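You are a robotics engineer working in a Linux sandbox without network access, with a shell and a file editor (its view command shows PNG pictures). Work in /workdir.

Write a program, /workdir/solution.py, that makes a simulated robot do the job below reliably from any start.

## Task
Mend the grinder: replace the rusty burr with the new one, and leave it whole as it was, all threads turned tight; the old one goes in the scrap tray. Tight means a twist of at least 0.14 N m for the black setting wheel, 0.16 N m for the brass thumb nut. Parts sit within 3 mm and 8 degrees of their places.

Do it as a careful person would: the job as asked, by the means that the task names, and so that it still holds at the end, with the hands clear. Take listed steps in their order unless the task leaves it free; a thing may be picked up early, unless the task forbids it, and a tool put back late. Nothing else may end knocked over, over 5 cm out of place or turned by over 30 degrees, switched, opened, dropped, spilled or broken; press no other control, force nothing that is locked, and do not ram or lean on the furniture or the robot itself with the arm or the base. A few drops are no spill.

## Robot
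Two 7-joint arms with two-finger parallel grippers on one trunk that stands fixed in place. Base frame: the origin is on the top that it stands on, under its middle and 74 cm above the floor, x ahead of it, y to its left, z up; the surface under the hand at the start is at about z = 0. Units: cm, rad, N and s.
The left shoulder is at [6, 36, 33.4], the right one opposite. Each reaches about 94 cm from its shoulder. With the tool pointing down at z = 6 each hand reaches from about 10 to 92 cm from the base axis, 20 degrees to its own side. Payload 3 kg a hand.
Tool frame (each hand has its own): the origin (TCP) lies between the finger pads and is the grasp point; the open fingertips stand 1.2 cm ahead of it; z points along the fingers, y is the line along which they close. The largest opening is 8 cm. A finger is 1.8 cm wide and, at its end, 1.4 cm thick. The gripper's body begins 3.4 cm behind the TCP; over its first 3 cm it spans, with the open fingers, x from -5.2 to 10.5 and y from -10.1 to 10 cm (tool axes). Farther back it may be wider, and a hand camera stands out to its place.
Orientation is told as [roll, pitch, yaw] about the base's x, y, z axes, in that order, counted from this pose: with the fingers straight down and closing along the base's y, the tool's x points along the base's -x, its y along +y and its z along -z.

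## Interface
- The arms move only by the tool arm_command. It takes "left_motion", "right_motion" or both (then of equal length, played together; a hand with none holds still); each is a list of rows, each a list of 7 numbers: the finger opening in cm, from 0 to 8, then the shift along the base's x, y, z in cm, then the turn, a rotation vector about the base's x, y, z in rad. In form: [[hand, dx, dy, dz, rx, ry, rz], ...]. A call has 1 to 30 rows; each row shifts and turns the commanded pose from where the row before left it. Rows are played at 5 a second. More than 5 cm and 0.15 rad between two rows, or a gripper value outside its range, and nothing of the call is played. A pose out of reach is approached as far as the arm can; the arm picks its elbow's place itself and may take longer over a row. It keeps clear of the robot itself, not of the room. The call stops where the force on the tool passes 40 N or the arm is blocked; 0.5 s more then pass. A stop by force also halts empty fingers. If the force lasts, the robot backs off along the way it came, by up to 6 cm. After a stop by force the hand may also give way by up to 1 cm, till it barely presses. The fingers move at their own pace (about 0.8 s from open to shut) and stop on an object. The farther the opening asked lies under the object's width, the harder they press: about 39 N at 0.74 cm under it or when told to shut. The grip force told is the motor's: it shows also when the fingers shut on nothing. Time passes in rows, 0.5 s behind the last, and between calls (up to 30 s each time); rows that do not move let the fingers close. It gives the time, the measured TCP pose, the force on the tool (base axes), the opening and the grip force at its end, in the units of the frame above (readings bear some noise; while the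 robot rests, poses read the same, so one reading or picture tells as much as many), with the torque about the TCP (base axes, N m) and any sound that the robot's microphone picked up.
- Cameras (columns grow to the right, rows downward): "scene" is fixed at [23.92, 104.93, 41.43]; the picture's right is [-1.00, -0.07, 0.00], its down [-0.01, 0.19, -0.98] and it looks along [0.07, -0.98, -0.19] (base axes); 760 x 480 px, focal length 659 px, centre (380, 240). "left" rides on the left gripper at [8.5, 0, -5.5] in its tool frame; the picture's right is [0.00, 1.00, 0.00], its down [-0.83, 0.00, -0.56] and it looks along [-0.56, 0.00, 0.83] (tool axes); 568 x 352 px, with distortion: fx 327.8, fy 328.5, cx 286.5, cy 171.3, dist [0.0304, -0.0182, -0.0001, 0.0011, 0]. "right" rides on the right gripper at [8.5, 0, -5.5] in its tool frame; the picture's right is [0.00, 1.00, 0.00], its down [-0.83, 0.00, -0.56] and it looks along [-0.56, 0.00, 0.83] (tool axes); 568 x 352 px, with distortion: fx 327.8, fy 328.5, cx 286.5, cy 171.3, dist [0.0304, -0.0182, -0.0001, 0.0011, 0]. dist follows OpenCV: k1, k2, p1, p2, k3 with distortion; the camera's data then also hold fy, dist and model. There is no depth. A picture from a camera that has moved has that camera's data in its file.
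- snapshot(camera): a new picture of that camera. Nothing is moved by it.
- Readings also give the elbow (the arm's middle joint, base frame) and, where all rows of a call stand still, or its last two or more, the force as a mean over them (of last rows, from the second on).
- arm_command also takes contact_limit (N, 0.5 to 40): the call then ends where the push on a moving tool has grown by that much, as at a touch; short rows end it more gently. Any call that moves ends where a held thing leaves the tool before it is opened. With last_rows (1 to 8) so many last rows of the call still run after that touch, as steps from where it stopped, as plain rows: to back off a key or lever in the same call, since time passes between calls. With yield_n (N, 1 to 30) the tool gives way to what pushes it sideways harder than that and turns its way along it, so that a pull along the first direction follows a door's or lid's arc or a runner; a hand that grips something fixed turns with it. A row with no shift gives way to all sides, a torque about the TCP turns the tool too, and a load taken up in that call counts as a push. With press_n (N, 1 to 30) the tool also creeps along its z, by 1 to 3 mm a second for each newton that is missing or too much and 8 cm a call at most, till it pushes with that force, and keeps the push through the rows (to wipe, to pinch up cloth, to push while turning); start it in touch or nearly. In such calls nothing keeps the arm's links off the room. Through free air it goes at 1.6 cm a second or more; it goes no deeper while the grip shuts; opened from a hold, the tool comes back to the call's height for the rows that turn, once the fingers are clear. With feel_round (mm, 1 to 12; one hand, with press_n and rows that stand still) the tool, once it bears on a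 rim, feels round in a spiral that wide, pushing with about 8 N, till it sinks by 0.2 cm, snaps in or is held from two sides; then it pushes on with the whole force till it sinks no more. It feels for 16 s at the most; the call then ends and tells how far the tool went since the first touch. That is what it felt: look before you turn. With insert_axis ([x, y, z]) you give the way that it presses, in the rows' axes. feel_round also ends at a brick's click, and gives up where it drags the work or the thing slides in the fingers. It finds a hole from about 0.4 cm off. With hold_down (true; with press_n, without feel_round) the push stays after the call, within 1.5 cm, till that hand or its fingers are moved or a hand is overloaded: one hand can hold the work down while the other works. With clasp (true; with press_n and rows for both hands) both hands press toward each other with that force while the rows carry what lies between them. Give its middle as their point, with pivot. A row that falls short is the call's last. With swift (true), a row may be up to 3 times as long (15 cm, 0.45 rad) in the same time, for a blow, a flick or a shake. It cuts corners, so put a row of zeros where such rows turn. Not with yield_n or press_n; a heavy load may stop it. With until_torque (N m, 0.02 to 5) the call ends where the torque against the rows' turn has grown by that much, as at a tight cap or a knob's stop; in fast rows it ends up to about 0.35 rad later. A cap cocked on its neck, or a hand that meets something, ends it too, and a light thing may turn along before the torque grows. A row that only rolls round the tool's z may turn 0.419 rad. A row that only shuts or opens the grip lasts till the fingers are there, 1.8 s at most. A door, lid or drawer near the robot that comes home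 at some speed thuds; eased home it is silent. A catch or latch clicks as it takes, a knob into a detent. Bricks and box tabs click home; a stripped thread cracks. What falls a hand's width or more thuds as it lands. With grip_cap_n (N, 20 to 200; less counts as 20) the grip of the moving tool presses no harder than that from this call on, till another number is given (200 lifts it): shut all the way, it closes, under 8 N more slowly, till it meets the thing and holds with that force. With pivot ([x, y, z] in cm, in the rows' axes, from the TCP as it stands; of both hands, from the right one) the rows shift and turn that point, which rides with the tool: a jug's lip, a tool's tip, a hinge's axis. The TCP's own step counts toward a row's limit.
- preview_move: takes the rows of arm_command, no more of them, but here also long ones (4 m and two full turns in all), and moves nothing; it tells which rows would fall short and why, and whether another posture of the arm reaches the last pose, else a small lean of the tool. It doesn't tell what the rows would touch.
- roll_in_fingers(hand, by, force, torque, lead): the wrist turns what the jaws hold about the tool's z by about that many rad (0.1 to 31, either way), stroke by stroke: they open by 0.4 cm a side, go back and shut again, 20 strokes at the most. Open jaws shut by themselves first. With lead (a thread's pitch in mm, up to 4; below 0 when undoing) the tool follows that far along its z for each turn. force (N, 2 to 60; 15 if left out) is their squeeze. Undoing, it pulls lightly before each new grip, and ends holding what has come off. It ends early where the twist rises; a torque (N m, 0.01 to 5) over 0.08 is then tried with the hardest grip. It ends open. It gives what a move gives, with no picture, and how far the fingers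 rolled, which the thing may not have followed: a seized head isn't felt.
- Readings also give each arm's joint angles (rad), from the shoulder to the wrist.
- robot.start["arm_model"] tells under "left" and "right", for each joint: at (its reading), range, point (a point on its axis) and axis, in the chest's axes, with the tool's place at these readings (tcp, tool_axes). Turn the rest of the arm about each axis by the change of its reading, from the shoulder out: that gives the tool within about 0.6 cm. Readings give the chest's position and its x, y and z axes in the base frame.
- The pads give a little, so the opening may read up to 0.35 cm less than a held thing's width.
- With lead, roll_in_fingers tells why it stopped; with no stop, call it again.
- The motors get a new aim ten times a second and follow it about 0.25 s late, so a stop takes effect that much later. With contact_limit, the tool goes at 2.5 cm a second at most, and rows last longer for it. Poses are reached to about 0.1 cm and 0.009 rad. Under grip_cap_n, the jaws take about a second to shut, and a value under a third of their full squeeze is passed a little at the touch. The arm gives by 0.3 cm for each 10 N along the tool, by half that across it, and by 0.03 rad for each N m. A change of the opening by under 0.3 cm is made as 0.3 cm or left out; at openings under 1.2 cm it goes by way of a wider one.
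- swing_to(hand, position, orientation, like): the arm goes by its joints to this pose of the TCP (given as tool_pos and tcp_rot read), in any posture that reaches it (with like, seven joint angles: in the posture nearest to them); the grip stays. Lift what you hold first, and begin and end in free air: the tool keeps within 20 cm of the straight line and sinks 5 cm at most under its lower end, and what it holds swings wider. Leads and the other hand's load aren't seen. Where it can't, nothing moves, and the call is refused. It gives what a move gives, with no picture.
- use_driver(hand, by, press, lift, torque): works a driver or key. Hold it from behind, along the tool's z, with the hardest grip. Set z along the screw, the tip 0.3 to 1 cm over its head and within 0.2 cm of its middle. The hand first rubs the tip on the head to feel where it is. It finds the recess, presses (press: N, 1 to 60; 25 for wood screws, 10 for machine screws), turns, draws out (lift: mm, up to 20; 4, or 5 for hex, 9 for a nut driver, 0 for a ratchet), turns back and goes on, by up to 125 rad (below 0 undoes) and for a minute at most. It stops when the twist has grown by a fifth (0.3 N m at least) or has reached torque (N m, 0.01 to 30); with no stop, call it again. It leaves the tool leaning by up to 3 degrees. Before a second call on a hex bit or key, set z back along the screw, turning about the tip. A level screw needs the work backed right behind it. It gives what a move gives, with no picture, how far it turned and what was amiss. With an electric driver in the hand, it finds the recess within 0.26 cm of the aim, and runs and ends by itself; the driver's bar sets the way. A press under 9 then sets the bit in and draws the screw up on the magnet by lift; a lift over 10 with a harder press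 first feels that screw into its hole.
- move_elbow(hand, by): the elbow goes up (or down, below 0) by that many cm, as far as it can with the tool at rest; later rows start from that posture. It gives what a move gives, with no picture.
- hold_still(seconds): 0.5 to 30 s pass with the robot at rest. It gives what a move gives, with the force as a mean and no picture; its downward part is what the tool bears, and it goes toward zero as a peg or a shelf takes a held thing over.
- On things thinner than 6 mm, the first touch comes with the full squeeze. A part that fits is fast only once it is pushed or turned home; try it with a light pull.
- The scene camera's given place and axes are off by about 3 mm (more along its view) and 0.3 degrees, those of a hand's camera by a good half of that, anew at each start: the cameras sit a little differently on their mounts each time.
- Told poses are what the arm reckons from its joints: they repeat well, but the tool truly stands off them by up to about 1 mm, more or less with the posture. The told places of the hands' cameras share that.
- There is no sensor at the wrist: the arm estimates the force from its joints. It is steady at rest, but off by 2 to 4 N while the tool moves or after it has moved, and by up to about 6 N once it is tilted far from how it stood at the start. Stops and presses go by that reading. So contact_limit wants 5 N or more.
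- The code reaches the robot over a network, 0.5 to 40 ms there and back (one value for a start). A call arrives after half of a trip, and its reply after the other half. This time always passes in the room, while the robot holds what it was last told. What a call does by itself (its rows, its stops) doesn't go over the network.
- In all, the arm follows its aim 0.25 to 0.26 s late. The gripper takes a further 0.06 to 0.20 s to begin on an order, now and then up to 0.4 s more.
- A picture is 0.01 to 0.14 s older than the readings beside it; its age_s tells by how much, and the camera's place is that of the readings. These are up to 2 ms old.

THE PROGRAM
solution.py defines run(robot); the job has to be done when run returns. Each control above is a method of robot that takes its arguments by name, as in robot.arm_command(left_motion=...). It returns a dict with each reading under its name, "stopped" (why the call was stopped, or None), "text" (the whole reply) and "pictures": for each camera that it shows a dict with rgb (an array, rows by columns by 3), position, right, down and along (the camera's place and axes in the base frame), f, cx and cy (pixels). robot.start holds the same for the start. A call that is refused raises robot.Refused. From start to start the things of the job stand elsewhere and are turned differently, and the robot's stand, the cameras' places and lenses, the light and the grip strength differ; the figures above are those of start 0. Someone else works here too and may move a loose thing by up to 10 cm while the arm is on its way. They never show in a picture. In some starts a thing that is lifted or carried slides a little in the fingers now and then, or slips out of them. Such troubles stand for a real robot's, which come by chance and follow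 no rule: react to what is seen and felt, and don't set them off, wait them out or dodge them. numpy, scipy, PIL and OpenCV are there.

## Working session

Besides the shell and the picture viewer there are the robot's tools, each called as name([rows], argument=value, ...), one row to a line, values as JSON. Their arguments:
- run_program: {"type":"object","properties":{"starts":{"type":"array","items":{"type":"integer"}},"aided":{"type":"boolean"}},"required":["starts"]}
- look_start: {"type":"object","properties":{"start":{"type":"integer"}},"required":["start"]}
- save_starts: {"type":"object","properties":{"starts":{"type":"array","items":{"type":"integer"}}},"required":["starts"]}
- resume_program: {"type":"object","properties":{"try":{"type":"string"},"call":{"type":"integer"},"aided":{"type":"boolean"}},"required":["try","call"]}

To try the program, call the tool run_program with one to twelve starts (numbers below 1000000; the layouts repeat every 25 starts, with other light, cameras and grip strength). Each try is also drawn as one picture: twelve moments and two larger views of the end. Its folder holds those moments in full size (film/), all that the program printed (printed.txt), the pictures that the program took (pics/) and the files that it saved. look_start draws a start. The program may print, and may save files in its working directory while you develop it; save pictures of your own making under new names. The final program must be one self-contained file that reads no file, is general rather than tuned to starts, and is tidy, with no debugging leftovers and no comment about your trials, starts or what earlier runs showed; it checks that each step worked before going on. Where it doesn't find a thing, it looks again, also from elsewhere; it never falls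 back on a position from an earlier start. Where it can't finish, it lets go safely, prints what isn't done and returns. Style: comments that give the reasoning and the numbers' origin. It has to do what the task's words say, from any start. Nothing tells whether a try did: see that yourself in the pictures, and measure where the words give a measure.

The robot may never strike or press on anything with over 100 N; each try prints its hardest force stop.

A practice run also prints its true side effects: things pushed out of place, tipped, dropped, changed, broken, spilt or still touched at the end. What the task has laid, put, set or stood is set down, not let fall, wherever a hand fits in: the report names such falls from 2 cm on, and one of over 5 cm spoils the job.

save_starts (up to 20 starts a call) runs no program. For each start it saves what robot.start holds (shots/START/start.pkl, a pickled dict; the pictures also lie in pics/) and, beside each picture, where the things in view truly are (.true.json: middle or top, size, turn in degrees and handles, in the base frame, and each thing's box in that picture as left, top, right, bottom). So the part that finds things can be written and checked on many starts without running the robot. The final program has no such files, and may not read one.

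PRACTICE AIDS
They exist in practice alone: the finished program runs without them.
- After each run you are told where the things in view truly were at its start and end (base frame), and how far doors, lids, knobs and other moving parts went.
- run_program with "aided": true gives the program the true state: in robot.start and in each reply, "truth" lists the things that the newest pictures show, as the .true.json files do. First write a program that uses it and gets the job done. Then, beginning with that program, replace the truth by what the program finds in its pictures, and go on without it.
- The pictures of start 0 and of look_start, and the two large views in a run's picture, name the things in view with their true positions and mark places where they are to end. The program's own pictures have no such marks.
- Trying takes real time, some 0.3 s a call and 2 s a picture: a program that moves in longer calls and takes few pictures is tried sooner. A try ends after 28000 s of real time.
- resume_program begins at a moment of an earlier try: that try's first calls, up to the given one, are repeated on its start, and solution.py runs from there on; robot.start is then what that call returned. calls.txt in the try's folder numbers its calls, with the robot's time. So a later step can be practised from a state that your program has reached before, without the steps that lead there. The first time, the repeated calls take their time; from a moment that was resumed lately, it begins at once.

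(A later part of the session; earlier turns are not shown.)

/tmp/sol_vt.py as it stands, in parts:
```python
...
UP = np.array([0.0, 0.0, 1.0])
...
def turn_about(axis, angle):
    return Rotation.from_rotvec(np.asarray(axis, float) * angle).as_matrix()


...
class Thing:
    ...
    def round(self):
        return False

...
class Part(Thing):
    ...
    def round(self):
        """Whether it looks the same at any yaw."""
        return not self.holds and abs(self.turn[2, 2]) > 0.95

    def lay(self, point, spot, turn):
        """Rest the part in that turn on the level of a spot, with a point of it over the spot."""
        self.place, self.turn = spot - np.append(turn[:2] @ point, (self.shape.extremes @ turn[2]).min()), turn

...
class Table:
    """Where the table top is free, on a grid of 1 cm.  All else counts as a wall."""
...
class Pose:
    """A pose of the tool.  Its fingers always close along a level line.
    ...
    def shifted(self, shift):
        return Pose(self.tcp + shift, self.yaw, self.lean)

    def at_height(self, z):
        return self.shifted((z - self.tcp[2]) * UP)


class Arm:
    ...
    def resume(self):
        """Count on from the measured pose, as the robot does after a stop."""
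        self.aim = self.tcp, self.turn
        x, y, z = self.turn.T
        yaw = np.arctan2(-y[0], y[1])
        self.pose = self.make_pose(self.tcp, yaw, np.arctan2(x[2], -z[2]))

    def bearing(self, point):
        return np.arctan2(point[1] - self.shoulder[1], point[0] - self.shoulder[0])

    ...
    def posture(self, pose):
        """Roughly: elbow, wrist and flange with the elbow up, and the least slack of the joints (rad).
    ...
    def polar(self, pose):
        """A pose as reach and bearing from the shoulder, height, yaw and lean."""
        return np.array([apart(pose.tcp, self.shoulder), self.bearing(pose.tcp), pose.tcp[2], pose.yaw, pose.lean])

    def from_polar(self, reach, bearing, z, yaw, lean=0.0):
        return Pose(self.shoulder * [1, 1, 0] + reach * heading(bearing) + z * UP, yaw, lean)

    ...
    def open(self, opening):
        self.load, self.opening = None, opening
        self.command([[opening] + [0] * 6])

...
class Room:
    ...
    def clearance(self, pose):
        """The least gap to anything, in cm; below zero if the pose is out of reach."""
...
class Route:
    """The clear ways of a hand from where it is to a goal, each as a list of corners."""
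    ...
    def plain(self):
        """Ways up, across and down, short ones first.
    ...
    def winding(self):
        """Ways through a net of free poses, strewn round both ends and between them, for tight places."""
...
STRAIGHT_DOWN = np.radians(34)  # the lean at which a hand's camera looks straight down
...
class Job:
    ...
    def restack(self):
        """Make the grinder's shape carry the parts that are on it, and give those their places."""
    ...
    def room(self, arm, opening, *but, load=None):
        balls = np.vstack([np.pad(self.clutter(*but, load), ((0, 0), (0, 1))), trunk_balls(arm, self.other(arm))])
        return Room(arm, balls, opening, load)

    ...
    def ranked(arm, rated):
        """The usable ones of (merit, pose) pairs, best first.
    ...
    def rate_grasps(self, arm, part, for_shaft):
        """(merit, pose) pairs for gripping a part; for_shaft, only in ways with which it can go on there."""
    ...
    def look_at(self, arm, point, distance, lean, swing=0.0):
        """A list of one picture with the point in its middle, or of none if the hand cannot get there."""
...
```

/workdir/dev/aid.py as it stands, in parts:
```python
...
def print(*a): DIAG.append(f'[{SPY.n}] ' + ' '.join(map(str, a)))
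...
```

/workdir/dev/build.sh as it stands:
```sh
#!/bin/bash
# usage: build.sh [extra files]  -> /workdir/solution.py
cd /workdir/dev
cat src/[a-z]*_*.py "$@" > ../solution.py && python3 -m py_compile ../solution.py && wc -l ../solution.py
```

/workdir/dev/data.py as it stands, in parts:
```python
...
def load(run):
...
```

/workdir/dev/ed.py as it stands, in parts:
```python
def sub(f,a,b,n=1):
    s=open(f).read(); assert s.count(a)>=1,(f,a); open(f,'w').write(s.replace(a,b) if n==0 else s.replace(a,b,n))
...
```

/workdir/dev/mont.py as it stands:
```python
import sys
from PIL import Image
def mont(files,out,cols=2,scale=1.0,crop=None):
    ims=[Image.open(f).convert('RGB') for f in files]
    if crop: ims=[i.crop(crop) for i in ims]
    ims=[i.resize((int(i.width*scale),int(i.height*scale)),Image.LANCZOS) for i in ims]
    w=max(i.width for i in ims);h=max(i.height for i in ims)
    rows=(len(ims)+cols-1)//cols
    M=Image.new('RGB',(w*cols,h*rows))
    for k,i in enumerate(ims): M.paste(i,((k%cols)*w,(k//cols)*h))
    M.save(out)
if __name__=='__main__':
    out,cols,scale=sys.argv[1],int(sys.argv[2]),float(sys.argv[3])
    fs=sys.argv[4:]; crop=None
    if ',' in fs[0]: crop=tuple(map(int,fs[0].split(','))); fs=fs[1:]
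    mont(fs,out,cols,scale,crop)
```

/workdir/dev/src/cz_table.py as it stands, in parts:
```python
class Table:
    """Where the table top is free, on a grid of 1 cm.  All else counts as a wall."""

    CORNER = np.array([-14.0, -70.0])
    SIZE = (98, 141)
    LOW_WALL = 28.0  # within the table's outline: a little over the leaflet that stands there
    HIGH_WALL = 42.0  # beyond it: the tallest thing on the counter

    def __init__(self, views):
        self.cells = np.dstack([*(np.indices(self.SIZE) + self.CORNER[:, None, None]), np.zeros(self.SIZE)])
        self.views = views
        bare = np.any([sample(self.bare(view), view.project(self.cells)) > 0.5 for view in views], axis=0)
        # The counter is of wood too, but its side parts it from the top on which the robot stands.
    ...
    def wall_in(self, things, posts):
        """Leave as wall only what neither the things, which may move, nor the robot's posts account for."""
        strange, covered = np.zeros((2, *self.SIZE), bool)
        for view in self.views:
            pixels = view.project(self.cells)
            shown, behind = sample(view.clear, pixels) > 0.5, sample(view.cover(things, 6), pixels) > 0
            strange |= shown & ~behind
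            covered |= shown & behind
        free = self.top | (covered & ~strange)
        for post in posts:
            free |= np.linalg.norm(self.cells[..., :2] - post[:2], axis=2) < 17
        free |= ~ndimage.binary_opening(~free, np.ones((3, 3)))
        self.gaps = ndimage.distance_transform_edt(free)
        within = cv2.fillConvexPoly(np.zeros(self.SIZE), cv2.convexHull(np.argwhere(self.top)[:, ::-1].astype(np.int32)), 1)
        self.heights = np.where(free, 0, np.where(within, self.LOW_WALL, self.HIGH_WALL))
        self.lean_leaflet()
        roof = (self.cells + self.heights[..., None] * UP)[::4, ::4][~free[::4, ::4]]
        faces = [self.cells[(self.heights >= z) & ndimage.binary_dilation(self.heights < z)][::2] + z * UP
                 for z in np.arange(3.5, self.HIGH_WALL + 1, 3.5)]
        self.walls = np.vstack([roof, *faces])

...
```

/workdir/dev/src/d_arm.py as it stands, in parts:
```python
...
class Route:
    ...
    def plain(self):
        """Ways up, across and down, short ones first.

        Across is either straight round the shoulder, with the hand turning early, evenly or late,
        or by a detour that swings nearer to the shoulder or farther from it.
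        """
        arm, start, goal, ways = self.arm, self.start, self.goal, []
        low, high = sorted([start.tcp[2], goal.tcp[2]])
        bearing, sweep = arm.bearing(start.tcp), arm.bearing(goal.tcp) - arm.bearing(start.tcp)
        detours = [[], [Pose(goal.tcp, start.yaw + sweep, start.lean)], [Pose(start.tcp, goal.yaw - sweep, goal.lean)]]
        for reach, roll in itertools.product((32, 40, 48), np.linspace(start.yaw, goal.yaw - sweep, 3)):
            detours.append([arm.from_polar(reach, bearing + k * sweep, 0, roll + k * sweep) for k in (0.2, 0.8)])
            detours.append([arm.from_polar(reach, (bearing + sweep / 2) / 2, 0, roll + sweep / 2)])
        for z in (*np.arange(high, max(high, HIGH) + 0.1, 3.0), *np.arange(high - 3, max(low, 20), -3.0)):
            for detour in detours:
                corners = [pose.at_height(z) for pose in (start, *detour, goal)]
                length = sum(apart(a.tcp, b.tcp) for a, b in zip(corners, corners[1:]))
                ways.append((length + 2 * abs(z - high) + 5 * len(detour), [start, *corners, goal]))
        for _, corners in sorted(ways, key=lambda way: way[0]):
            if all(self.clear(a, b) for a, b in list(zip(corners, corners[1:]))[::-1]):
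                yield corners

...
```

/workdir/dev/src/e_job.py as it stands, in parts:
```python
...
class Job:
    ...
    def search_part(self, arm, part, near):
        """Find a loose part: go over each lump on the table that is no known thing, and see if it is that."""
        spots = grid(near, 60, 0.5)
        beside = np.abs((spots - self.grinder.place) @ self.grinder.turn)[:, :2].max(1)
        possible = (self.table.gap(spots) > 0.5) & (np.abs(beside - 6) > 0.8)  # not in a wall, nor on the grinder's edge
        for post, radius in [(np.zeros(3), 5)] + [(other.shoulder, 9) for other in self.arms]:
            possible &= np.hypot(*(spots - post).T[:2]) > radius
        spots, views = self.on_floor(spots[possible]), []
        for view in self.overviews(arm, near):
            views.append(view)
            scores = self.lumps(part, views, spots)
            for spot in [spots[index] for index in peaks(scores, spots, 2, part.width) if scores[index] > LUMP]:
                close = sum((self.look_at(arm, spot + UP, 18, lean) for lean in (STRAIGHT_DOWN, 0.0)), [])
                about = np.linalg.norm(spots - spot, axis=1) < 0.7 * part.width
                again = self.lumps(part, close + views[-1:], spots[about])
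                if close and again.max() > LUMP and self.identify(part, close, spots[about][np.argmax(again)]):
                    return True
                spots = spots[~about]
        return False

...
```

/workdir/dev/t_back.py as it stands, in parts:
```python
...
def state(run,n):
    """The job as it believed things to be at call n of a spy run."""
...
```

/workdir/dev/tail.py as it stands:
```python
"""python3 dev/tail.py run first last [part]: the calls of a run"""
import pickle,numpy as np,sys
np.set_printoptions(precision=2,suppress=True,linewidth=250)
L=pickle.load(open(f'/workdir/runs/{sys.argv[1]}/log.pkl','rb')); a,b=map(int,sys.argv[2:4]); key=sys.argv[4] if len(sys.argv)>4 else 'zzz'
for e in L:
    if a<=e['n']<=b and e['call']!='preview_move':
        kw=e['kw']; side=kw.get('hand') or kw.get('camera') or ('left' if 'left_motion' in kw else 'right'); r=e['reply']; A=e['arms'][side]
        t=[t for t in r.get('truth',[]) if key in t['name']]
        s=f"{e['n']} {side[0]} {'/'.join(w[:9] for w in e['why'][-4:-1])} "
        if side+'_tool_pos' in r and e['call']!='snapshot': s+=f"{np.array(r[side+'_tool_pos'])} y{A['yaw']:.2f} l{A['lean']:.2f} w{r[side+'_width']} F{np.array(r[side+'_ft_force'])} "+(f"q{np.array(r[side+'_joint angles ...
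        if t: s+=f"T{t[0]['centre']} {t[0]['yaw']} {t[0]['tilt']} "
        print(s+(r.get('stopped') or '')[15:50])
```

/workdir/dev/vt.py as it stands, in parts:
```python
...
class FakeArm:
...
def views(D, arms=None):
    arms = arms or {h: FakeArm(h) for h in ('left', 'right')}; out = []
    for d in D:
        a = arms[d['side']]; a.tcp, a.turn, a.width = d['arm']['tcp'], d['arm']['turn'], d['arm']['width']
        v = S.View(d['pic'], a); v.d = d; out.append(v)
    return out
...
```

```bash
cd /workdir && cat dev/src/b_shapes.py | sed -n 60,216p
```

```text
                  for layer in np.linspace(low, high, int(abs(high[0, 2] - low[0, 2]) / 1.5) + 2)]
        points = np.vstack([along_loop(layer, 0.7)[0] for layer in layers])
        self.cloud = points[np.unique(np.round(points / 0.5), axis=0, return_index=True)[1]]
        self.extremes = np.vstack(self.corners)

    def carrying(self, other, height):
        """This shape with another one on its axis."""
        lift = height * UP
        return Shape(self.pieces + [[loop + lift for loop in piece] for piece in other.pieces],
                     self.rims + [rim + lift for rim in other.rims],
                     self.marks + [(colour, weight / 2, points + lift) for colour, weight, points in other.marks if colour == 'brass'])


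def dots(radius, z, x=0.0):
    return circle(radius, z, x, 10)


def frame(half, z):
    return along_loop(square(half, z), half / 2)[0]


SHAFT_TOP = 16.6
BODY = Shape([slab(5.93, 0, 1.3, 0.15), slab(4.88, 1.3, 6.72), slab(5.47, 6.72, 7.04, 0.15),
              lathe((0.38, 7.1), (0.38, 14.3), (0.21, 16.5))], [circle(2.57, 7.84)],
             marks=[('grey', 1.0, frame(4.7, 7.1)), ('grey', -0.7, frame(6.8, 7.1)), ('wood', 0.3, dots(11.5, 0))])
TRAY = Shape([[square(5.25, 0, 0.73), square(5.45, 2.05, 0.73)]],
             marks=[('blue', 1.0, frame(4.5, 1.5)), ('blue', -0.7, frame(6.5, 1.5))])
BOARD = Shape([slab(4.97, 0, 0.85)], [square(4.52, 0.85)],
              marks=[('grey', 1.0, frame(4.2, 0.6)), ('grey', -0.7, frame(6.0, 0.6)), ('wood', 0.3, frame(6.0, 0.6))])
NUT = Shape([lathe((1.15, 0), (1.23, 0.2), (1.23, 1.17), (1.14, 1.37), (0.91, 1.62), (0.25, 1.72))],
            [circle(1.15, 0), circle(0.35, 0)],
            marks=[('brass', 1.0, dots(0.7, 0.9)), ('brass', -0.6, dots(2.3, 0.9))])
WHEEL = Shape([lathe((1.53, 0), (1.53, 1.24))], [circle(1.53, 1.24), circle(0.42, 1.24), circle(0.42, 0)],
              marks=[('dark', 1.0, dots(1.0, 0.7)), ('dark', -0.6, dots(2.6, 0.7))])
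BURR_PIECES = [lathe((1.67, 0), (1.68, 1.25), (1.36, 1.9), (0.95, 2.57))]
# Bright steel mirrors what it stands on, so a burr's outline is faint and its hole counts threefold.
BURR_RIMS = [circle(0.95, 2.57)] + 3 * [circle(0.45, 2.57), circle(0.45, 0)]
BURR = Shape(BURR_PIECES, BURR_RIMS, marks=[('grey', 1.0, dots(0.7, 2.6))])
RUSTY = Shape(BURR_PIECES, BURR_RIMS, marks=[('rust', 1.0, dots(1.0, 1.3)), ('rust', -0.6, dots(3.0, 1.3))])
HOPPER = Shape([lathe((2.38, 0), (2.34, 3.3)), lathe((2.34, 3.3), (2.82, 4.7), (2.86, 5.8))],
               [circle(2.86, 5.8), circle(2.66, 5.8), circle(1.0, 5.8), circle(0.43, 5.8),
                circle(2.38, 0), circle(1.9, 0), oblong(1.0, 2.6, 0.4, 5.8), oblong(-2.6, -1.0, 0.4, 5.8)],
               marks=[('brass', 1.0, np.vstack([dots(2.3, 5.3), dots(1.5, 2.5)])), ('brass', -0.6, dots(5.0, 3.0))])
CRANK = Shape([lathe((1.08, 0), (1.08, 1.3)), [oblong(0.8, 7.9, 0.64, 0.37), oblong(0.8, 7.9, 0.64, 0.97)],
               lathe((0.6, 0.97), (1.12, 2.25), (1.16, 3.48), (0.85, 3.85), x=7.08)],
              [circle(1.08, 1.3), square(0.3, 1.3), circle(1.08, 0)],
              marks=[('grey', 1.0, np.vstack([dots(0.6, 1.0), np.linspace((1.5, 0, 0.9), (5.5, 0, 0.9), 10)])),
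                     ('grey', -0.6, oblong(-2.5, 6, 2.3, 0.6, 2.0))])


@dataclass(eq=False)
class Thing:
    name: str
    shape: Shape
    place: np.ndarray = None
    turn: np.ndarray = None

    @property
    def yaw(self):
        return float(np.arctan2(self.turn[1, 0], self.turn[0, 0]))

    @property
    def tilt(self):
        return float(np.arccos(np.clip(self.turn[2, 2], -1, 1)))

    @property
    def round(self):
        return False

    def stand(self, place, yaw=0.0):
        self.place, self.turn = np.array(place, float), turn_about(UP, yaw)

    def world(self, points):
        return self.place + points @ self.turn.T


@dataclass(eq=False)
class Part(Thing):
    seat: float = 0.0  # the height of its foot on the grinder
    grip: float = 0.0  # the TCP's height over its foot: the fingertips stay just off what it stands on
    width: float = 0.0  # between the shut fingers
    opening: float = 0.0  # of the fingers on their way round it
    lean: float = 0.0  # of the hand that takes it off the shaft or puts it on
    holds: tuple = ()  # its yaws as seen from the hand, if it is not round
    rests: tuple = ()  # the turns in which it can lie on the table, upright first
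    handles: tuple = ()  # points in round pieces, by which it is gripped when it has fallen over
    pitch: float = 0.0  # of its thread
    entry: float = 0.0  # how far over its seat the thread begins
    tight: float = 0.0  # the twist that the task asks for
    squeeze: float = 40.0  # while it is screwed on
    mounted: bool = True
    rise: float = 0.0  # how far over its seat it now sits
    in_hand: tuple = None
    tumbled: bool = False  # whether it was gripped as it lay, rather than upright about its axis

    @property
    def fallen(self):
        return self.tilt > 0.25

    @property
    def round(self):
        """Whether it looks the same at any yaw."""
        return not self.holds and abs(self.turn[2, 2]) > 0.95

    def lay(self, point, spot, turn):
        """Rest the part in that turn on the level of a spot, with a point of it over the spot."""
        self.place, self.turn = spot - np.append(turn[:2] @ point, (self.shape.extremes @ turn[2]).min()), turn

    def turn_over(self):
        self.place, self.turn = self.world(self.shape.extremes[:, 2].max() * UP), self.turn * [1, -1, -1]

    def resting_tilt(self, tilt):
        """Upright, on its side or upside down: how it ends at the worst if let go of at a tilt."""
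        edge = np.arctan2(self.width / 2, self.shape.cloud[:, 2].mean())  # where its middle is over its rim
        return np.digitize(tilt + 0.17, [edge, np.pi - edge]) * TURN / 4

    def come_to_rest(self, spot):
        tilt = self.resting_tilt(self.tilt) * self.tumbled
        self.turn = turn_about(unit(np.cross(self.turn[:, 2], UP)), self.tilt - tilt) @ self.turn
        self.lay(np.zeros(3), spot, self.turn if tilt else turn_about(UP, self.yaw) @ self.rests[0])

    def hold(self, tool):
        """Note where the part sits in the axes of a tool that grips it as it stands."""
        self.in_hand = (self.place - tool.tcp) @ tool.turn, tool.turn.T @ self.turn
        self.tumbled = self.fallen or apart(tool.tcp, self.place) > 0.6

    def follow(self, tool):
        self.place, self.turn = tool.tcp + tool.turn @ self.in_hand[0], tool.turn @ self.in_hand[1]

    def depth(self, ups):
        """How far the held part reaches under the TCP, given the way up in the tool's axes."""
        return -((self.in_hand[0] + self.shape.extremes @ self.in_hand[1].T) @ ups.T).min(0)

    def upright_lean(self):
        """The lean of the hand at which the held part stands upright."""
        x, _, z = self.in_hand[1][:, 2]
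        return float(np.arctan2(x, -z))


def make_parts():
    tipped = lambda *degrees: tuple(turn_about([0, 1, 0], np.radians(angle)) for angle in degrees)
    on_axis = lambda *heights: tuple(z * UP for z in heights)
    behind = np.radians([0, 8, -8, 15, -15])
    burr = dict(seat=7.7, width=3.3, opening=5.0, lean=np.radians(44), rests=tipped(0, 90, 120, 180), handles=on_axis(0.8))
    return (Part('thumb nut', NUT, seat=15.6, grip=1.3, width=2.42, opening=4.4, rests=tipped(0, 90, 180),
                 handles=on_axis(0.75), pitch=0.08, entry=0.5, tight=0.16),
            Part('crank', CRANK, seat=14.3, grip=1.35, width=2.05, opening=4.0, holds=(*behind, *(np.pi + behind[::-1])),
                 rests=tipped(2, -161) + tuple(turn_about([1, 0, 0], angle) for angle in np.radians([76, -76, 90, -90])),
                 handles=(np.array([7.08, 0, 2.8]),)),
            Part('setting wheel', WHEEL, seat=13.0, grip=1.35, width=3.08, opening=5.0, rests=tipped(0, 90),
                 handles=on_axis(0.62, 0.2, 1.04), pitch=0.125, entry=0.52, tight=0.14, squeeze=30.0),
            Part('hopper', HOPPER, seat=7.1, grip=6.5, width=5.7, opening=7.7, holds=tuple(np.arange(36) * TURN / 36),
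                 rests=tipped(0, 83, 180), handles=on_axis(5.2, 1.2)),
            Part('rusty burr', RUSTY, grip=1.75, **burr),
            Part('new burr', BURR, grip=1.9, mounted=False, **burr))
```

```bash
cd /workdir && cat > dev/t_drops.py <<'E'
"""Where slipped parts were let go of, and where they came to lie (spy runs with truth)."""
import pickle,glob,re,numpy as np
NAMES={'thumb nut':'brass thumb nut','crank':'crank','setting wheel':'black setting wheel','hopper':'brass hopper','rusty burr':'rusty burr','new burr':'new burr'}
out=[]
for f in sorted(glob.glob('/workdir/runs/0[23]*_start*/log.pkl')):
    try: L=pickle.load(open(f,'rb'))
    except Exception: continue
    for i,e in enumerate(L):
        if e['call']=='arm_command' and 'left the tool' in str(e['reply'].get('stopped')) and 'arms' in e:
            side='left' if 'left_motion' in e['kw'] else 'right'; name=e['arms'][side].get('load')
            if not name: continue
            p=np.array(e['reply'][side+'_tool_pos']); t=None
            for g in L[i+3:]:
                t=next((t for t in g['reply'].get('truth',[]) if t['name']==NAMES[name]),None) if g['call']=='snapshot' else None
                if t: break
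            if t: c=np.array(t['centre']); out.append((np.hypot(*(c-p)[:2]),f.split('/')[3],name,p.round(0),c.round(0),t['tilt']))
out.sort(key=lambda x:x[0]); print(len(out),'distances',[round(o[0]) for o in out])
for o in out[-16:]: print(round(o[0]),*o[1:])
print('by height:',[(lo,[round(o[0]) for o in out if lo<=o[3][2]<hi]) for lo,hi in ((0,10),(10,18),(18,27),(27,99))])
E
python3 dev/t_drops.py | cut -c1-600
```

```text
29 distances [0, 0, 0, 0, 0, 0, 0, 0, 0, 1, 1, 1, 1, 1, 4, 4, 4, 5, 5, 5, 6, 6, 10, 11, 15, 16, 21, 21, 33]
1 025_start27 thumb nut [ 27. -23.  19.] [ 27. -24.   1.] 90
4 035_start88 hopper [ 17. -13.  11.] [ 14. -15.   3.] 83
4 034_start122 thumb nut [ 35. -19.  15.] [ 38. -22.   1.] 180
4 027_start53 thumb nut [ 12. -17.  16.] [  8. -15.   1.] 0
5 027_start53 hopper [30. -8. 24.] [35. -9.  3.] 83
5 029_start65 crank [ 33. -31.  19.] [ 34. -36.   1.] 77
5 026_start27 crank [ 15. -15.   8.] [ 12. -20.   1.] 77
6 031_start108 hopper [ 13. -17.  24.] [  7. -15.   3.] 83
6 025_start36 hopper [33. -7. 23.] [33. -1.  3.] 83
10 031_start107 hopper [32. -4. 24.] [42. -3.  3.] 180
11 025_start37 hopper [22.  9. 24.] [33. 12.  3.] 83
15 025_start31 hopper [29.  5. 24.] [34. -9.  3.] 180
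16 025_start37 crank [18. 13. 19.] [22. -3.  2.] 2
21 031_start108 hopper [ 35. -21.  24.] [ 44. -40.   3.] 180
21 039_start133 hopper [ 12. -17.  25.] [ -8. -12.   3.] 180
33 035_start88 hopper [13. 16. 24.] [ 26. -14.   3.] 83
by height: [(0, [0, 0, 0, 1, 5]), (10, [0, 0, 0, 0, 0, 4, 4, 4]), (18, [0, 1, 1, 1, 1, 5, 5, 6, 6, 10, 11, 15, 16, 21, 21, 33]), (27, [])]
```

```bash
cd /workdir && python3 dev/mont.py v/a.png 5 0.36 $(for n in $(seq 0 24); do echo shots/$n/pics/000_scene.png; done) 2>&1 | tail -2; ls shots/0/pics
```

```text
000_left.json
000_left.png
000_left.true.json
000_right.json
000_right.png
000_right.true.json
000_scene.json
000_scene.png
000_scene.true.json
```

View /workdir/v/a.png

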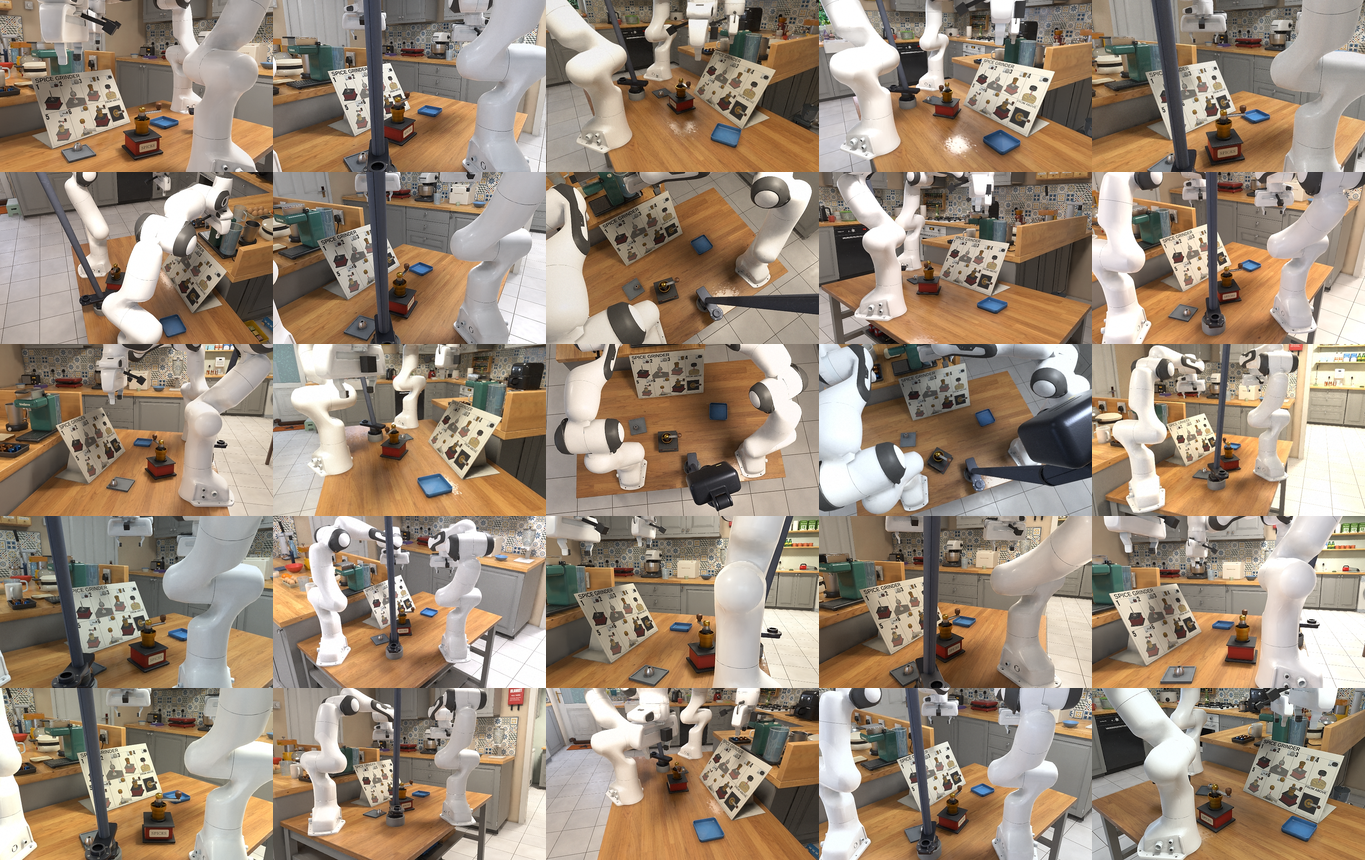

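```bash
cd /workdir && cp -r dev/src /tmp/src_039 && cat dev/ed.py && python3 - <<'E'
import sys; sys.path.insert(0,'dev')
from ed import *
sub(T,"""    CORNER = np.array([-14.0, -70.0])
    SIZE = (98, 141)""","""    CORNER = np.array([-24.0, -70.0])
    SIZE = (108, 141)""")
sub(T,"""        free = self.top | (covered & ~strange)
""","""        # Behind the robot the arms swing round, so nothing stands there.
        free = self.top | (covered & ~strange) | ((self.cells[..., 0] < 0) & (np.abs(self.cells[..., 1]) < 50))
""")
E
cat > dev/t_reach.py <<'E'
import sys; sys.path.insert(0,'/workdir/dev')
from t_back import *
js=[state('/workdir/runs/039_start133',n)[0] for n in (288,360)]
name=sys.argv[1]; rest=int(sys.argv[2])
for x in range(14,-20,-4):
    row=''
    for y in range(24,-26,-3):
        c='.'
        if np.hypot(x,y)<8: c='#'
        else:
            ok=[]
            for j,arm in zip(js,(0,1)):
                p=getattr(j,name); p.mounted=False; p.lay(p.shape.extremes.mean(0),np.array([x,y,0.]),S.turn_about(S.UP,1.0)@p.rests[rest])
                ok.append(bool(j.rate_grasps(j.arms[arm],p,False)))
            c='.lrb'[ok[0]+2*ok[1]]
        row+=c+' '
    print('%4d'%x,row,flush=True)
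E
(timeout 500 python3 dev/t_reach.py hopper 2 > /tmp/r1 2>&1 & timeout 500 python3 dev/t_reach.py nut 0 > /tmp/r2 2>&1; wait); echo "y from 24 to -24"; cat /tmp/r1; echo; cat /tmp/r2; python3 dev/t_back.py | tail -8 | cut -c1-250
```

```text
def sub(f,a,b,n=1):
    s=open(f).read(); assert s.count(a)>=1,(f,a); open(f,'w').write(s.replace(a,b) if n==0 else s.replace(a,b,n))
def between(f,a,b,new):
    s=open(f).read(); i=s.index(a); j=s.index(b,i) if b else len(s); open(f,'w').write(s[:i]+new+s[j:])
A,B,C,T,D,E=['/workdir/dev/src/'+n for n in ('a_head.py','b_shapes.py','c_vision.py','cz_table.py','d_arm.py','e_job.py')]
y from 24 to -24
  14 b b b b b b b b b b b b l l l l . 
  10 b b b b b b b b b b . b b l l l . 
   6 . l b b b r b # # # l l l b b b . 
   2 . l l r r r # # # # # l l l r r . 
  -2 . l l b r . # # # # # . l l r r r 
  -6 l l l b b . . # # # . . r r r r r 
 -10 l l b b b l l l . . r r b b b r r 
 -14 l b b b b b b b b b b b b b b b r 
 -18 l b b b b b b b b b b b b b b b b 

  14 . b b b b b b b b . . . . . . . . 
  10 . r b r b b b b . . . . . . . . . 
   6 . . b b r . . # # # . . . . . . . 
   2 . . l r r . # # # # # . . . r . . 
  -2 . l l r . . # # # # # . . . r r . 
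  -6 l l l l . l . # # # . . r r r r r 
 -10 l l l l l l . . . . . r r r r r r 
 -14 l l l b b b b . . . b b b b r r r 
 -18 l l b b b b b b b b b b b b b r r 
left 18 [(-0.3, 0), (0, 0), (0.3, 0), (0.59, np.int64(1)), (0.89, np.int64(2))]
left 24 [(-0.3, np.int64(1)), (0, 0), (0.3, 0), (0.59, 0), (0.89, np.int64(6))]
left 30 [(-0.3, np.int64(5)), (0, 0), (0.3, 0), (0.59, np.int64(1)), (0.89, np.int64(8))]
left grasps []
right 18 [(-0.3, 0), (0, 0), (0.3, np.int64(1)), (0.59, np.int64(3)), (0.89, np.int64(5))]
right 24 [(-0.3, np.int64(1)), (0, 0), (0.3, 0), (0.59, np.int64(4)), (0.89, np.int64(7))]
right 30 [(-0.3, np.int64(1)), (0, 0), (0.3, 0), (0.59, np.int64(3)), (0.89, np.int64(8))]
right grasps [(np.float64(-0.5), np.float64(3.5), 0.8), (np.float64(-1.3), np.float64(3.7), 0.8)]
```

```bash
cd /workdir && cat dev/res.py; grep -n "left the tool" runs/039_start133/calls.txt | cut -c1-200; sed -n 318,326p runs/039_start133/calls.txt | cut -c1-160
```

```text
# ======================= practice only: skew the crank on purpose, or go on from start 122's slip =======================
class Res(Job):
    def skew(self):
        arm = self.mechanic; a = self.inspect(arm); self.crank.turn = turn_about(UP, -0.13) @ self.crank.turn
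        self.straighten_crank(arm, a + 0.13); print('skewed', TRUTH['crank']['yaw'], TRUTH['grinder body']['yaw'])
    def inspect(self, arm):
        a = Job.inspect(self, arm); print('askew %.1f' % np.degrees(a), TRUTH['crank']['yaw'] - TRUTH['grinder body']['yaw'], TRUTH['grinder body']['centre']); return a
    def find_crank_side(self, views):
        if self.crank.mounted: return Job.find_crank_side(self, views)
        y = np.radians(-44); self.grinder.stand(self.grinder.place, y + wrap(self.grinder.yaw - y, TURN / 4)); self.restack()
    def restore(self):
        for p in (self.nut, self.crank, self.wheel): p.mounted = False
        self.nut.stand([35.25, -18.9, 0]); self.crank.stand(np.array([33.6, -30, 0]) - 3.585 * heading(np.radians(-15)), np.radians(-15)); self.wheel.stand([36, -17, 0])
        self.survey(); self.missing.append(self.wheel)
    def steps(self):
        steps = list(Job.steps(self))
        if self.robot.start['time_s'] > 10:
            yield 'restore', self.restore; yield from steps[3:]
        else:
            yield steps[0]; yield 'skew', self.skew; yield steps[-1]
JOB = Res
318 473.2 s preview_move
319 477.5 s arm_command
320 478.2 s arm_command
321 478.2 s snapshot
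322 485.2 s preview_move
323 485.9 s arm_command
324 487.9 s arm_command
325 487.9 s snapshot
326 495.5 s preview_move
```

```bash
cd /workdir && python3 - <<'E'
import sys; sys.path.insert(0,'dev')
from ed import *
sub(E,"""                close = sum((self.look_at(arm, spot + UP, 18, lean) for lean in (STRAIGHT_DOWN, 0.0)), [])
""","""                close = sum((self.look_at(arm, spot + UP, 18, lean) or self.look_at(arm, spot + UP, 27, lean)
                             for lean in (STRAIGHT_DOWN, 0.0)), [])
""")
E
cat > dev/mkres.py <<'E'
"""python3 dev/mkres.py RUN spy_call step_index [missing part]  -> dev/res_state.py, to go on from that call with resume_program"""
import sys,zlib,base64; sys.path.insert(0,'/workdir/dev')
from t_back import *
run,n,step='/workdir/runs/'+sys.argv[1],int(sys.argv[2]),int(sys.argv[3])
j,D,V,L=state(run,n+1); e=[e for e in L if e['n']==n][0]; e2=[e for e in L if e['n']==n+1][0]
arms={h:FakeArm(h) for h in ('left','right')}; views(D[:2],arms)
blob=dict(table={k:np.asarray(v).tolist() for k,v in j.table.__dict__.items() if k!='views'},belief={k:(v[0].tolist(),v[1].tolist(),v[2]) for k,v in e2['belief'].items()},
  mount={h:e['arms'][h]['mount'].tolist() for h in arms},cast={h:a.cast.tolist() for h,a in arms.items()},working='left' if 'left_motion' in e['kw'] else 'right',
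  mechanic=[d['side'] for d in D if 'nut' in d['tag']][0],missing=sys.argv[4:],step=step)
import json
open('/workdir/dev/res_state.py','w').write('''

import json, zlib, base64
BLOB = json.loads(zlib.decompress(base64.b64decode(%r)))
class Res(Job):
    def restore(self):
        self.table = Table.__new__(Table); self.table.__dict__.update({k: np.array(v) for k, v in BLOB['table'].items()})
        for t in (self.grinder, self.tray, self.board, *self.parts):
            p, r, m = BLOB['belief'][t.name]; t.place, t.turn = np.array(p), np.array(r)
            if m is not None: t.mounted = m
        self.restack()
        for a in self.arms: a.mount[:] = BLOB['mount'][a.side]; a.cast = np.array(BLOB['cast'][a.side])
        self.working, self.mechanic = (self.arms[BLOB[k] == 'right'] for k in ('working', 'mechanic'))
        self.missing = [p for p in self.parts if p.name in BLOB['missing']]
    def steps(self):
        yield 'restore', self.restore
        yield from list(Job.steps(self))[BLOB['step']:]
JOB = Res
''' % base64.b64encode(zlib.compress(json.dumps(blob).encode())).decode())
t=e['reply']['time_s']; print('time',t,[l.strip() for l in open(run+'/calls.txt') if abs(float(l.split()[1])-t)<1.5], blob['mechanic'], blob['working'], list(j.steps())[step][0])
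E
head -3 runs/039_start133/calls.txt; python3 dev/mkres.py 039_start133 283 7 hopper && dev/build.sh aid.py res_state.py
```

```text
1 1.3 s arm_command
2 2.2 s arm_command
3 3.9 s arm_command
time 412.9 ['282 411.8 s arm_command', '283 412.9 s arm_command', '284 414.0 s arm_command'] left left put on the hopper
2018 ../solution.py
```

resume_program(try="039_start133", call=283, aided=true)

```text
start 133: the program ran to its end; ended at 520 s after 37 calls; force stops 0; side effects: none; picture: runs/040_start133/film.png
truly, at the start (base frame, cm): grinder body middle [21.8, -12.5, 8.3], turned -96.0 degrees; new burr middle [12.2, 6.3, 1.9], turned -78.0 degrees; brass hopper middle [21.8, -12.5, 10.0], turned -96.0 degrees; crank middle [21.4, -16.1, 16.3], turned -96.0 degrees; black setting wheel middle [21.8, -12.5, 13.7], turned -96.0 degrees; brass thumb nut middle [21.8, -12.5, 16.4], turned -96.0 degrees; scrap top [52.8, -33.7, 0.4], turned -43.0 degrees; coffee maker brew button middle [59.0, 20.2, 37.2], slid to -0.0 (shut 0.0, open 0.3); coffee maker lid middle [54.3, 29.1, 39.9], turned to -0.0 degrees (shut 0.0, open 85.0); coffee maker power button middle [63.3, 24.4, 37.2], slid to -0.0 (shut 0.0, open 0.3); spice grinder leaflet middle [47.4, 0.8, 13.3], turned -48.0 degrees; coffee maker water tank middle [66.3, 17.1, 27.7], turned -135.0 degrees; capsule coffee maker middle [59.4, 24.0, 28.5], turned -135.0 degrees; scrap tray middle [52.8, -33.7, 1.1], turned -43.0 degrees
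truly, at the end (base frame, cm): grinder body middle [21.8, -12.5, 8.3], turned -96.0 degrees; new burr middle [21.9, -12.4, 9.0], turned -76.0 degrees; brass hopper middle [-7.6, -11.5, 2.9], turned -9.0 degrees; crank middle [29.0, -30.5, 1.9], turned -105.0 degrees; black setting wheel middle [33.0, -22.0, 0.6], turned 155.0 degrees; brass thumb nut middle [38.0, -18.1, 0.9], turned 40.0 degrees; rusty burr middle [52.7, -33.8, 1.7], turned -72.0 degrees; scrap top [52.8, -33.7, 0.4], turned -43.0 degrees
truly, parts that move: coffee maker brew button slides from 0 (shut) to 3 (open) mm: -0 at the start, -0 to -0 on the way, -0 at the end; coffee maker lid turns from 0 (shut) to 85 (open) degrees: -0 at the start, -0 to -0 on the way, -0 at the end; coffee maker power button slides from 0 (shut) to 3 (open) mm: -0 at the start, -0 to -0 on the way, -0 at the end
STOPPED put on the hopper: no hand can get at the hopper
```

```bash
cd /workdir && cut -c1-200 runs/040_start133/diag.txt; python3 dev/tail.py 040_start133 0 40 | cut -c1-150 | grep -v "^.*overviews" | tail -22
```

```text
[0] restore ok t=0 call 0 l
   recognise 19 hopper q 0.87 views 2 at [ -7.6 -11.6   2.2] tilt 180 yaw -94; true [-7.6, -11.5, 2.9] 180 -9.0 edges 0.64
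[33] Trying again: the right arm finds no way there.
[37] STOPPED put on the hopper: no hand can get at the hopper
11 l <genexpr>/travel/play [  5.28 -15.13  20.62] y-0.09 l0.48 w4.01 F[-1.8  1.8  0.8] 
12 l <genexpr>/travel/play [ -2.2  -13.54   9.72] y-0.52 l0.59 w4.01 F[-2.  -0.1 -0.3] 
13 l <genexpr>/look_at/<genexpr> 
15 l <genexpr>/travel/play [  3.79 -14.29  15.23] y-0.65 l0.28 w4.01 F[-1.3  1.1  0.2] 
16 l <genexpr>/travel/play [ 10.58 -15.44  20.84] y-1.87 l-0.01 w4.01 F[-1.9  2.1 -1.7] 
17 l <genexpr>/travel/play [  8.52 -13.38  15.2 ] y-2.67 l-0.37 w4.01 F[-1.7  1.9 -1.4] 
18 l <genexpr>/travel/play [  5.58 -11.53  15.17] y-3.14 l-0.30 w4.01 F[-0.9  1.3  0. ] 
19 l <genexpr>/look_at/<genexpr> 
21 l swing/travel/play [  5.65 -11.5   47.99] y-3.14 l-0.30 w4.01 F[-1.2  1.4 -0.8] 
22 l swing/travel/play [34.97 28.61 47.94] y-0.25 l0.00 w4.01 F[-1.2  0.6 -1.4] 
24 l swing/travel/play [-3.31 64.52 47.95] y1.89 l0.00 w4.01 F[-0.7  1.   0.1] 
25 l rest/swing/travel [-3.31 64.53 47.95] y1.89 l0.00 w4.01 F[-1.2  1.4 -0.3] 
26 l bring/use/rest [-12.65  93.07  48.06] y1.89 l0.00 w4.01 F[-2.   0.3 -0.4] 
28 r swing/travel/play [-10.88 -60.89  48.03] y-2.17 l0.00 w5.26 F[0.  0.1 0.4] 
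29 r swing/travel/play [-10.86 -60.89  47.96] y-2.17 l0.00 w5.26 F[ 0.5 -1.2 -1.7] 
31 r swing/travel/play [ 35.   -28.59  47.97] y0.25 l0.00 w5.26 F[ 0.4 -0.8  0.7] 
32 r use/swing/travel [ 35.03 -28.62  47.96] y0.25 l0.00 w5.26 F[-0.9  1.   0.2] 
33 r take/reach_for/open [ 35.03 -28.62  47.96] y0.25 l0.00 w7.66 F[-0.8  0.9  0.2] 
34 l let_go/withdraw/open [-12.59  93.05  48.01] y1.88 l0.00 w5.0 F[-1.6  0.7  0.1] 
35 l withdraw/move/play [-12.7   93.06  48.02] y1.88 l0.00 w5.0 F[-1.1  1.3  0.3] 
36 r let_go/withdraw/open [ 35.03 -28.62  47.96] y0.25 l0.00 w7.96 F[-0.8  1.   0.4] 
37 r withdraw/move/play [ 35.03 -28.62  47.96] y0.25 l0.00 w7.96 F[-0.7  1.   0.3] 
```

```bash
cd /workdir && cat > /tmp/t.py <<'E'
import sys; sys.path.insert(0,'/workdir/dev')
from t_back import *
import itertools,time
j,D,V,L=state('/workdir/runs/039_start133',360); L=pickle.load(open('/workdir/runs/040_start133/log.pkl','rb')); e=[e for e in L if e['n']==33][0]
p=j.hopper; p.place,p.turn,_=e['belief']['hopper']
for a in j.arms: a.reply=e['reply']; a.resume(); a.opening=7.7
arm=j.arms[1]; print(arm.pose, arm.roll_middle, arm.roll_span)
G=j.ranked(arm,j.rate_grasps(arm,p,False)); room=j.room(arm,7.7); print(len(G))
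for g in G[:12]:
    ab=g.shifted(6*S.UP); t=time.time(); r=S.Route(arm,room,ab)
    print(g.tcp,round(g.yaw,2),round(g.lean,2),'clear',[round(float(room.clearance(g.shifted(z*S.UP))),1) for z in (6,9,12,16,20,25,30,40)],'slack',round(arm.posture(g)[1],2),len(list(itertools.islice(r.plain(),2))),len(list(itertools.islice(r.winding(),1))),round(time.time()-t,1))
E
python3 /tmp/t.py | cut -c1-220
```

```text
Pose(tcp=array([ 35.03, -28.62,  47.96]), yaw=np.float64(0.248), lean=np.float64(0.0)) -0.7854000000000001 2.86234
11
[ -7.91 -11.63   4.6 ] 3.32 1.15 clear [1.4, 2.1, 3.5, 4.0, 4.0, 3.6, 2.6, 0.8] slack 1.53 0 0 10.4
[ -7.88 -11.71   4.6 ] 3.57 1.15 clear [2.0, 2.8, 4.0, 4.0, 4.0, 4.0, 4.0, 3.2] slack 1.2 0 0 11.5
[ -7.89 -11.62   4.63] 3.32 1.05 clear [1.4, 2.1, 3.5, 4.0, 4.0, 3.2, 2.3, 0.4] slack 1.36 0 0 10.1
[ -7.87 -11.71   4.63] 3.57 1.05 clear [1.9, 2.8, 4.0, 4.0, 4.0, 4.0, 3.9, 2.7] slack 1.04 0 0 11.0
[ -7.85 -11.7    4.67] 3.57 0.94 clear [1.9, 2.8, 4.0, 4.0, 4.0, 4.0, 3.9, 2.3] slack 0.88 0 0 11.1
[ -7.87 -11.62   4.67] 3.32 0.94 clear [1.4, 2.2, 3.6, 4.0, 3.8, 2.8, 1.9, -0.2] slack 1.18 0 0 9.4
[ -7.82 -11.69   4.7 ] 3.57 0.84 clear [1.8, 2.7, 4.0, 4.0, 4.0, 4.0, 3.7, 1.9] slack 0.73 0 0 10.1
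[ -7.8  -11.67   4.73] 3.57 0.74 clear [1.8, 2.6, 4.0, 4.0, 4.0, 4.0, 3.1, 1.3] slack 0.58 0 0 10.5
[ -7.84 -11.62   4.7 ] 3.32 0.84 clear [1.3, 2.2, 3.6, 4.0, 3.4, 2.4, 1.2, -0.7] slack 1.01 0 0 9.0
[ -7.77 -11.66   4.76] 3.57 0.64 clear [1.8, 2.6, 3.6, 3.7, 4.0, 3.6, 2.5, 0.7] slack 0.45 0 0 10.2
[ -7.74 -11.65   4.78] 3.57 0.53 clear [1.6, 1.9, 2.6, 3.6, 4.0, 3.0, 1.9, 0.1] slack 0.34 0 0 10.6
```

```bash
cd /workdir && python3 - <<'E'
import sys; sys.path.insert(0,'dev')
from ed import *
sub(D,"itertools.product((32, 40, 48), np.linspace","itertools.product((25, 32, 40, 48), np.linspace")
E
python3 /tmp/t.py | cut -c1-220 | head -8
```

```text
Pose(tcp=array([ 35.03, -28.62,  47.96]), yaw=np.float64(0.248), lean=np.float64(0.0)) -0.7854000000000001 2.86234
11
[ -7.91 -11.63   4.6 ] 3.32 1.15 clear [1.4, 2.1, 3.5, 4.0, 4.0, 3.6, 2.6, 0.8] slack 1.53 0 0 11.5
[ -7.88 -11.71   4.6 ] 3.57 1.15 clear [2.0, 2.8, 4.0, 4.0, 4.0, 4.0, 4.0, 3.2] slack 1.2 0 0 12.3
[ -7.89 -11.62   4.63] 3.32 1.05 clear [1.4, 2.1, 3.5, 4.0, 4.0, 3.2, 2.3, 0.4] slack 1.36 0 0 10.8
[ -7.87 -11.71   4.63] 3.57 1.05 clear [1.9, 2.8, 4.0, 4.0, 4.0, 4.0, 3.9, 2.7] slack 1.04 0 0 11.4
[ -7.85 -11.7    4.67] 3.57 0.94 clear [1.9, 2.8, 4.0, 4.0, 4.0, 4.0, 3.9, 2.3] slack 0.88 0 0 12.5
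[ -7.87 -11.62   4.67] 3.32 0.94 clear [1.4, 2.2, 3.6, 4.0, 3.8, 2.8, 1.9, -0.2] slack 1.18 0 0 9.1
```

```bash
cd /workdir && sed -i '/^for g in G/,$d' /tmp/t.py && cat >> /tmp/t.py <<'E'
g=G[1]; print('goal bearing',arm.bearing(g.tcp), 'start clear', room.clearance(arm.pose))
for z in (46,36,26):
  for reach in (22,25,30):
    print(z,reach,[round(float(room.clearance(arm.from_polar(reach,b,z,b+0.5))),1) for b in np.arange(.2,2.3,.2)])
for z in (46,40,30): print(z,[round(float(room.clearance(S.Pose(g.at_height(z).tcp,2.3+k*(g.yaw-2.3),k*g.lean))),1) for k in np.linspace(0,1,8)])
E
python3 /tmp/t.py | cut -c1-220
```

```text
Pose(tcp=array([ 35.03, -28.62,  47.96]), yaw=np.float64(0.248), lean=np.float64(0.0)) -0.7854000000000001 2.86234
11
goal bearing 2.090405235409164 start clear 4.0
46 22 [4.0, 4.0, 4.0, 4.0, 4.0, 4.0, 4.0, 4.0, 4.0, 4.0, 4.0]
46 25 [4.0, 4.0, 4.0, 4.0, 4.0, 4.0, 4.0, 4.0, 4.0, 4.0, 2.3]
46 30 [4.0, 4.0, 4.0, 4.0, 4.0, 4.0, 4.0, 4.0, 2.3, 0.0, -2.2]
36 22 [2.3, 2.6, 2.5, 2.3, 2.4, 2.6, 2.4, 2.3, 1.8, 1.4, 1.5]
36 25 [4.0, 4.0, 4.0, 4.0, 4.0, 4.0, 4.0, 4.0, 3.6, 3.4, 1.8]
36 30 [4.0, 4.0, 4.0, 4.0, 4.0, 4.0, 4.0, 4.0, 1.0, -0.5, -1.5]
26 22 [-3.4, -3.4, -3.4, -3.4, -3.4, -3.4, -3.4, -3.4, -3.4, -3.4, -3.4]
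26 25 [-1.1, -1.1, -1.1, -1.1, -1.1, -1.1, -1.1, -1.1, -1.1, -1.1, -1.1]
26 30 [4.0, 4.0, 4.0, 4.0, 4.0, 4.0, 4.0, 2.3, -0.8, -2.2, -0.4]
46 [2.6, 0.7, -2.0, -3.1, -2.2, -1.5, 0.4, 2.8]
40 [2.6, 0.0, -2.9, -2.5, -2.0, -1.0, 1.7, 3.5]
30 [0.8, -1.8, -2.5, -2.0, -1.0, 1.2, 3.7, 4.0]
```

```bash
cd /workdir && python3 - <<'E'
import sys; sys.path.insert(0,'dev')
from ed import *
sub(D,"""        for reach, roll in itertools.product((25, 32, 40, 48), np.linspace(start.yaw, goal.yaw - sweep, 3)):
""","""        detours += [[arm.from_polar(22, bearing + k * sweep, 0, end.yaw + (k - at) * sweep, end.lean) for k in (0, 1)]
                    for at, end in enumerate((start, goal))]  # folded, to get behind the post
        for reach, roll in itertools.product((32, 40, 48), np.linspace(start.yaw, goal.yaw - sweep, 3)):
""")
E
sed -i '/^g=G/,$d' /tmp/t.py && cat >> /tmp/t.py <<'E'
for g in G[:5]:
    ab=g.shifted(6*S.UP); t=time.time(); r=S.Route(arm,room,ab); W=list(itertools.islice(r.plain(),2))
    print(g.tcp,round(g.yaw,2),round(g.lean,2),len(W),round(time.time()-t,1),W and [arm.polar(c).round(1).tolist() for c in W[0]])
E
python3 /tmp/t.py | cut -c1-320
```

```text
Pose(tcp=array([ 35.03, -28.62,  47.96]), yaw=np.float64(0.248), lean=np.float64(0.0)) -0.7854000000000001 2.86234
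11
[ -7.91 -11.63   4.6 ] 3.32 1.15 0 6.7 []
[ -7.88 -11.71   4.6 ] 3.57 1.15 0 6.9 []
[ -7.89 -11.62   4.63] 3.32 1.05 0 6.7 []
[ -7.87 -11.71   4.63] 3.57 1.05 0 6.9 []
[ -7.85 -11.7    4.67] 3.57 0.94 0 6.5 []
```

```bash
cd /workdir && sed -i '/^for g in G/,$d' /tmp/t.py && cat >> /tmp/t.py <<'E'
g=G[1]; B=arm.bearing(g.tcp)
for z in (46,40,34):
  for reach in (18,22,25):
    print(z,reach,'lean',[round(float(room.clearance(arm.from_polar(reach,b,z,b+g.yaw-B,g.lean))),1) for b in np.arange(.2,2.2,.2)],'turn there',[round(float(room.clearance(arm.from_polar(reach,B,z,B+k*(g.yaw-B),k*g.lean))),1) for k in np.linspace(0,1,6)])
E
python3 /tmp/t.py | cut -c1-220
```

```text
Pose(tcp=array([ 35.03, -28.62,  47.96]), yaw=np.float64(0.248), lean=np.float64(0.0)) -0.7854000000000001 2.86234
11
46 18 lean [4.0, 4.0, 4.0, 4.0, 2.2, 1.0, 4.0, 4.0, 4.0, 4.0] turn there [3.0, 4.0, 4.0, 4.0, 4.0, 4.0]
46 22 lean [4.0, 4.0, 4.0, 4.0, 2.4, -1.7, 0.1, 1.5, 2.1, 4.0] turn there [4.0, 4.0, 2.0, 2.3, 3.8, 4.0]
46 25 lean [4.0, 4.0, 4.0, 4.0, 3.4, -2.7, -2.8, 0.4, -0.9, 1.3] turn there [4.0, 2.2, -0.9, -0.1, 1.2, 3.7]
40 18 lean [4.0, 2.9, 1.8, 0.9, 0.3, 0.2, 0.3, 0.7, 1.2, 1.4] turn there [0.8, 4.0, 4.0, 3.3, 2.3, 1.6]
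40 22 lean [4.0, 4.0, 4.0, 3.8, 1.3, -2.5, 0.2, 0.7, 2.0, 3.7] turn there [4.0, 4.0, 1.6, 2.5, 3.7, 4.0]
40 25 lean [4.0, 4.0, 4.0, 4.0, 2.2, -3.8, -2.7, -0.7, -1.0, 2.0] turn there [4.0, 2.0, -1.1, 0.1, 1.3, 4.0]
34 18 lean [2.2, 0.9, -0.6, -2.0, -3.1, -4.1, -4.1, -3.1, -1.8, -1.1] turn there [-2.0, 0.5, 2.5, 0.9, -0.2, -0.6]
34 22 lean [4.0, 4.0, 3.4, 2.0, -0.1, -2.7, -0.6, -0.5, 0.1, 1.2] turn there [-0.3, 2.2, 1.1, 2.7, 3.5, 1.8]
34 25 lean [4.0, 4.0, 4.0, 4.0, 0.7, -4.6, -2.7, -1.7, -1.1, 2.4] turn there [2.1, 1.8, -1.2, 0.4, 2.0, 3.9]
```

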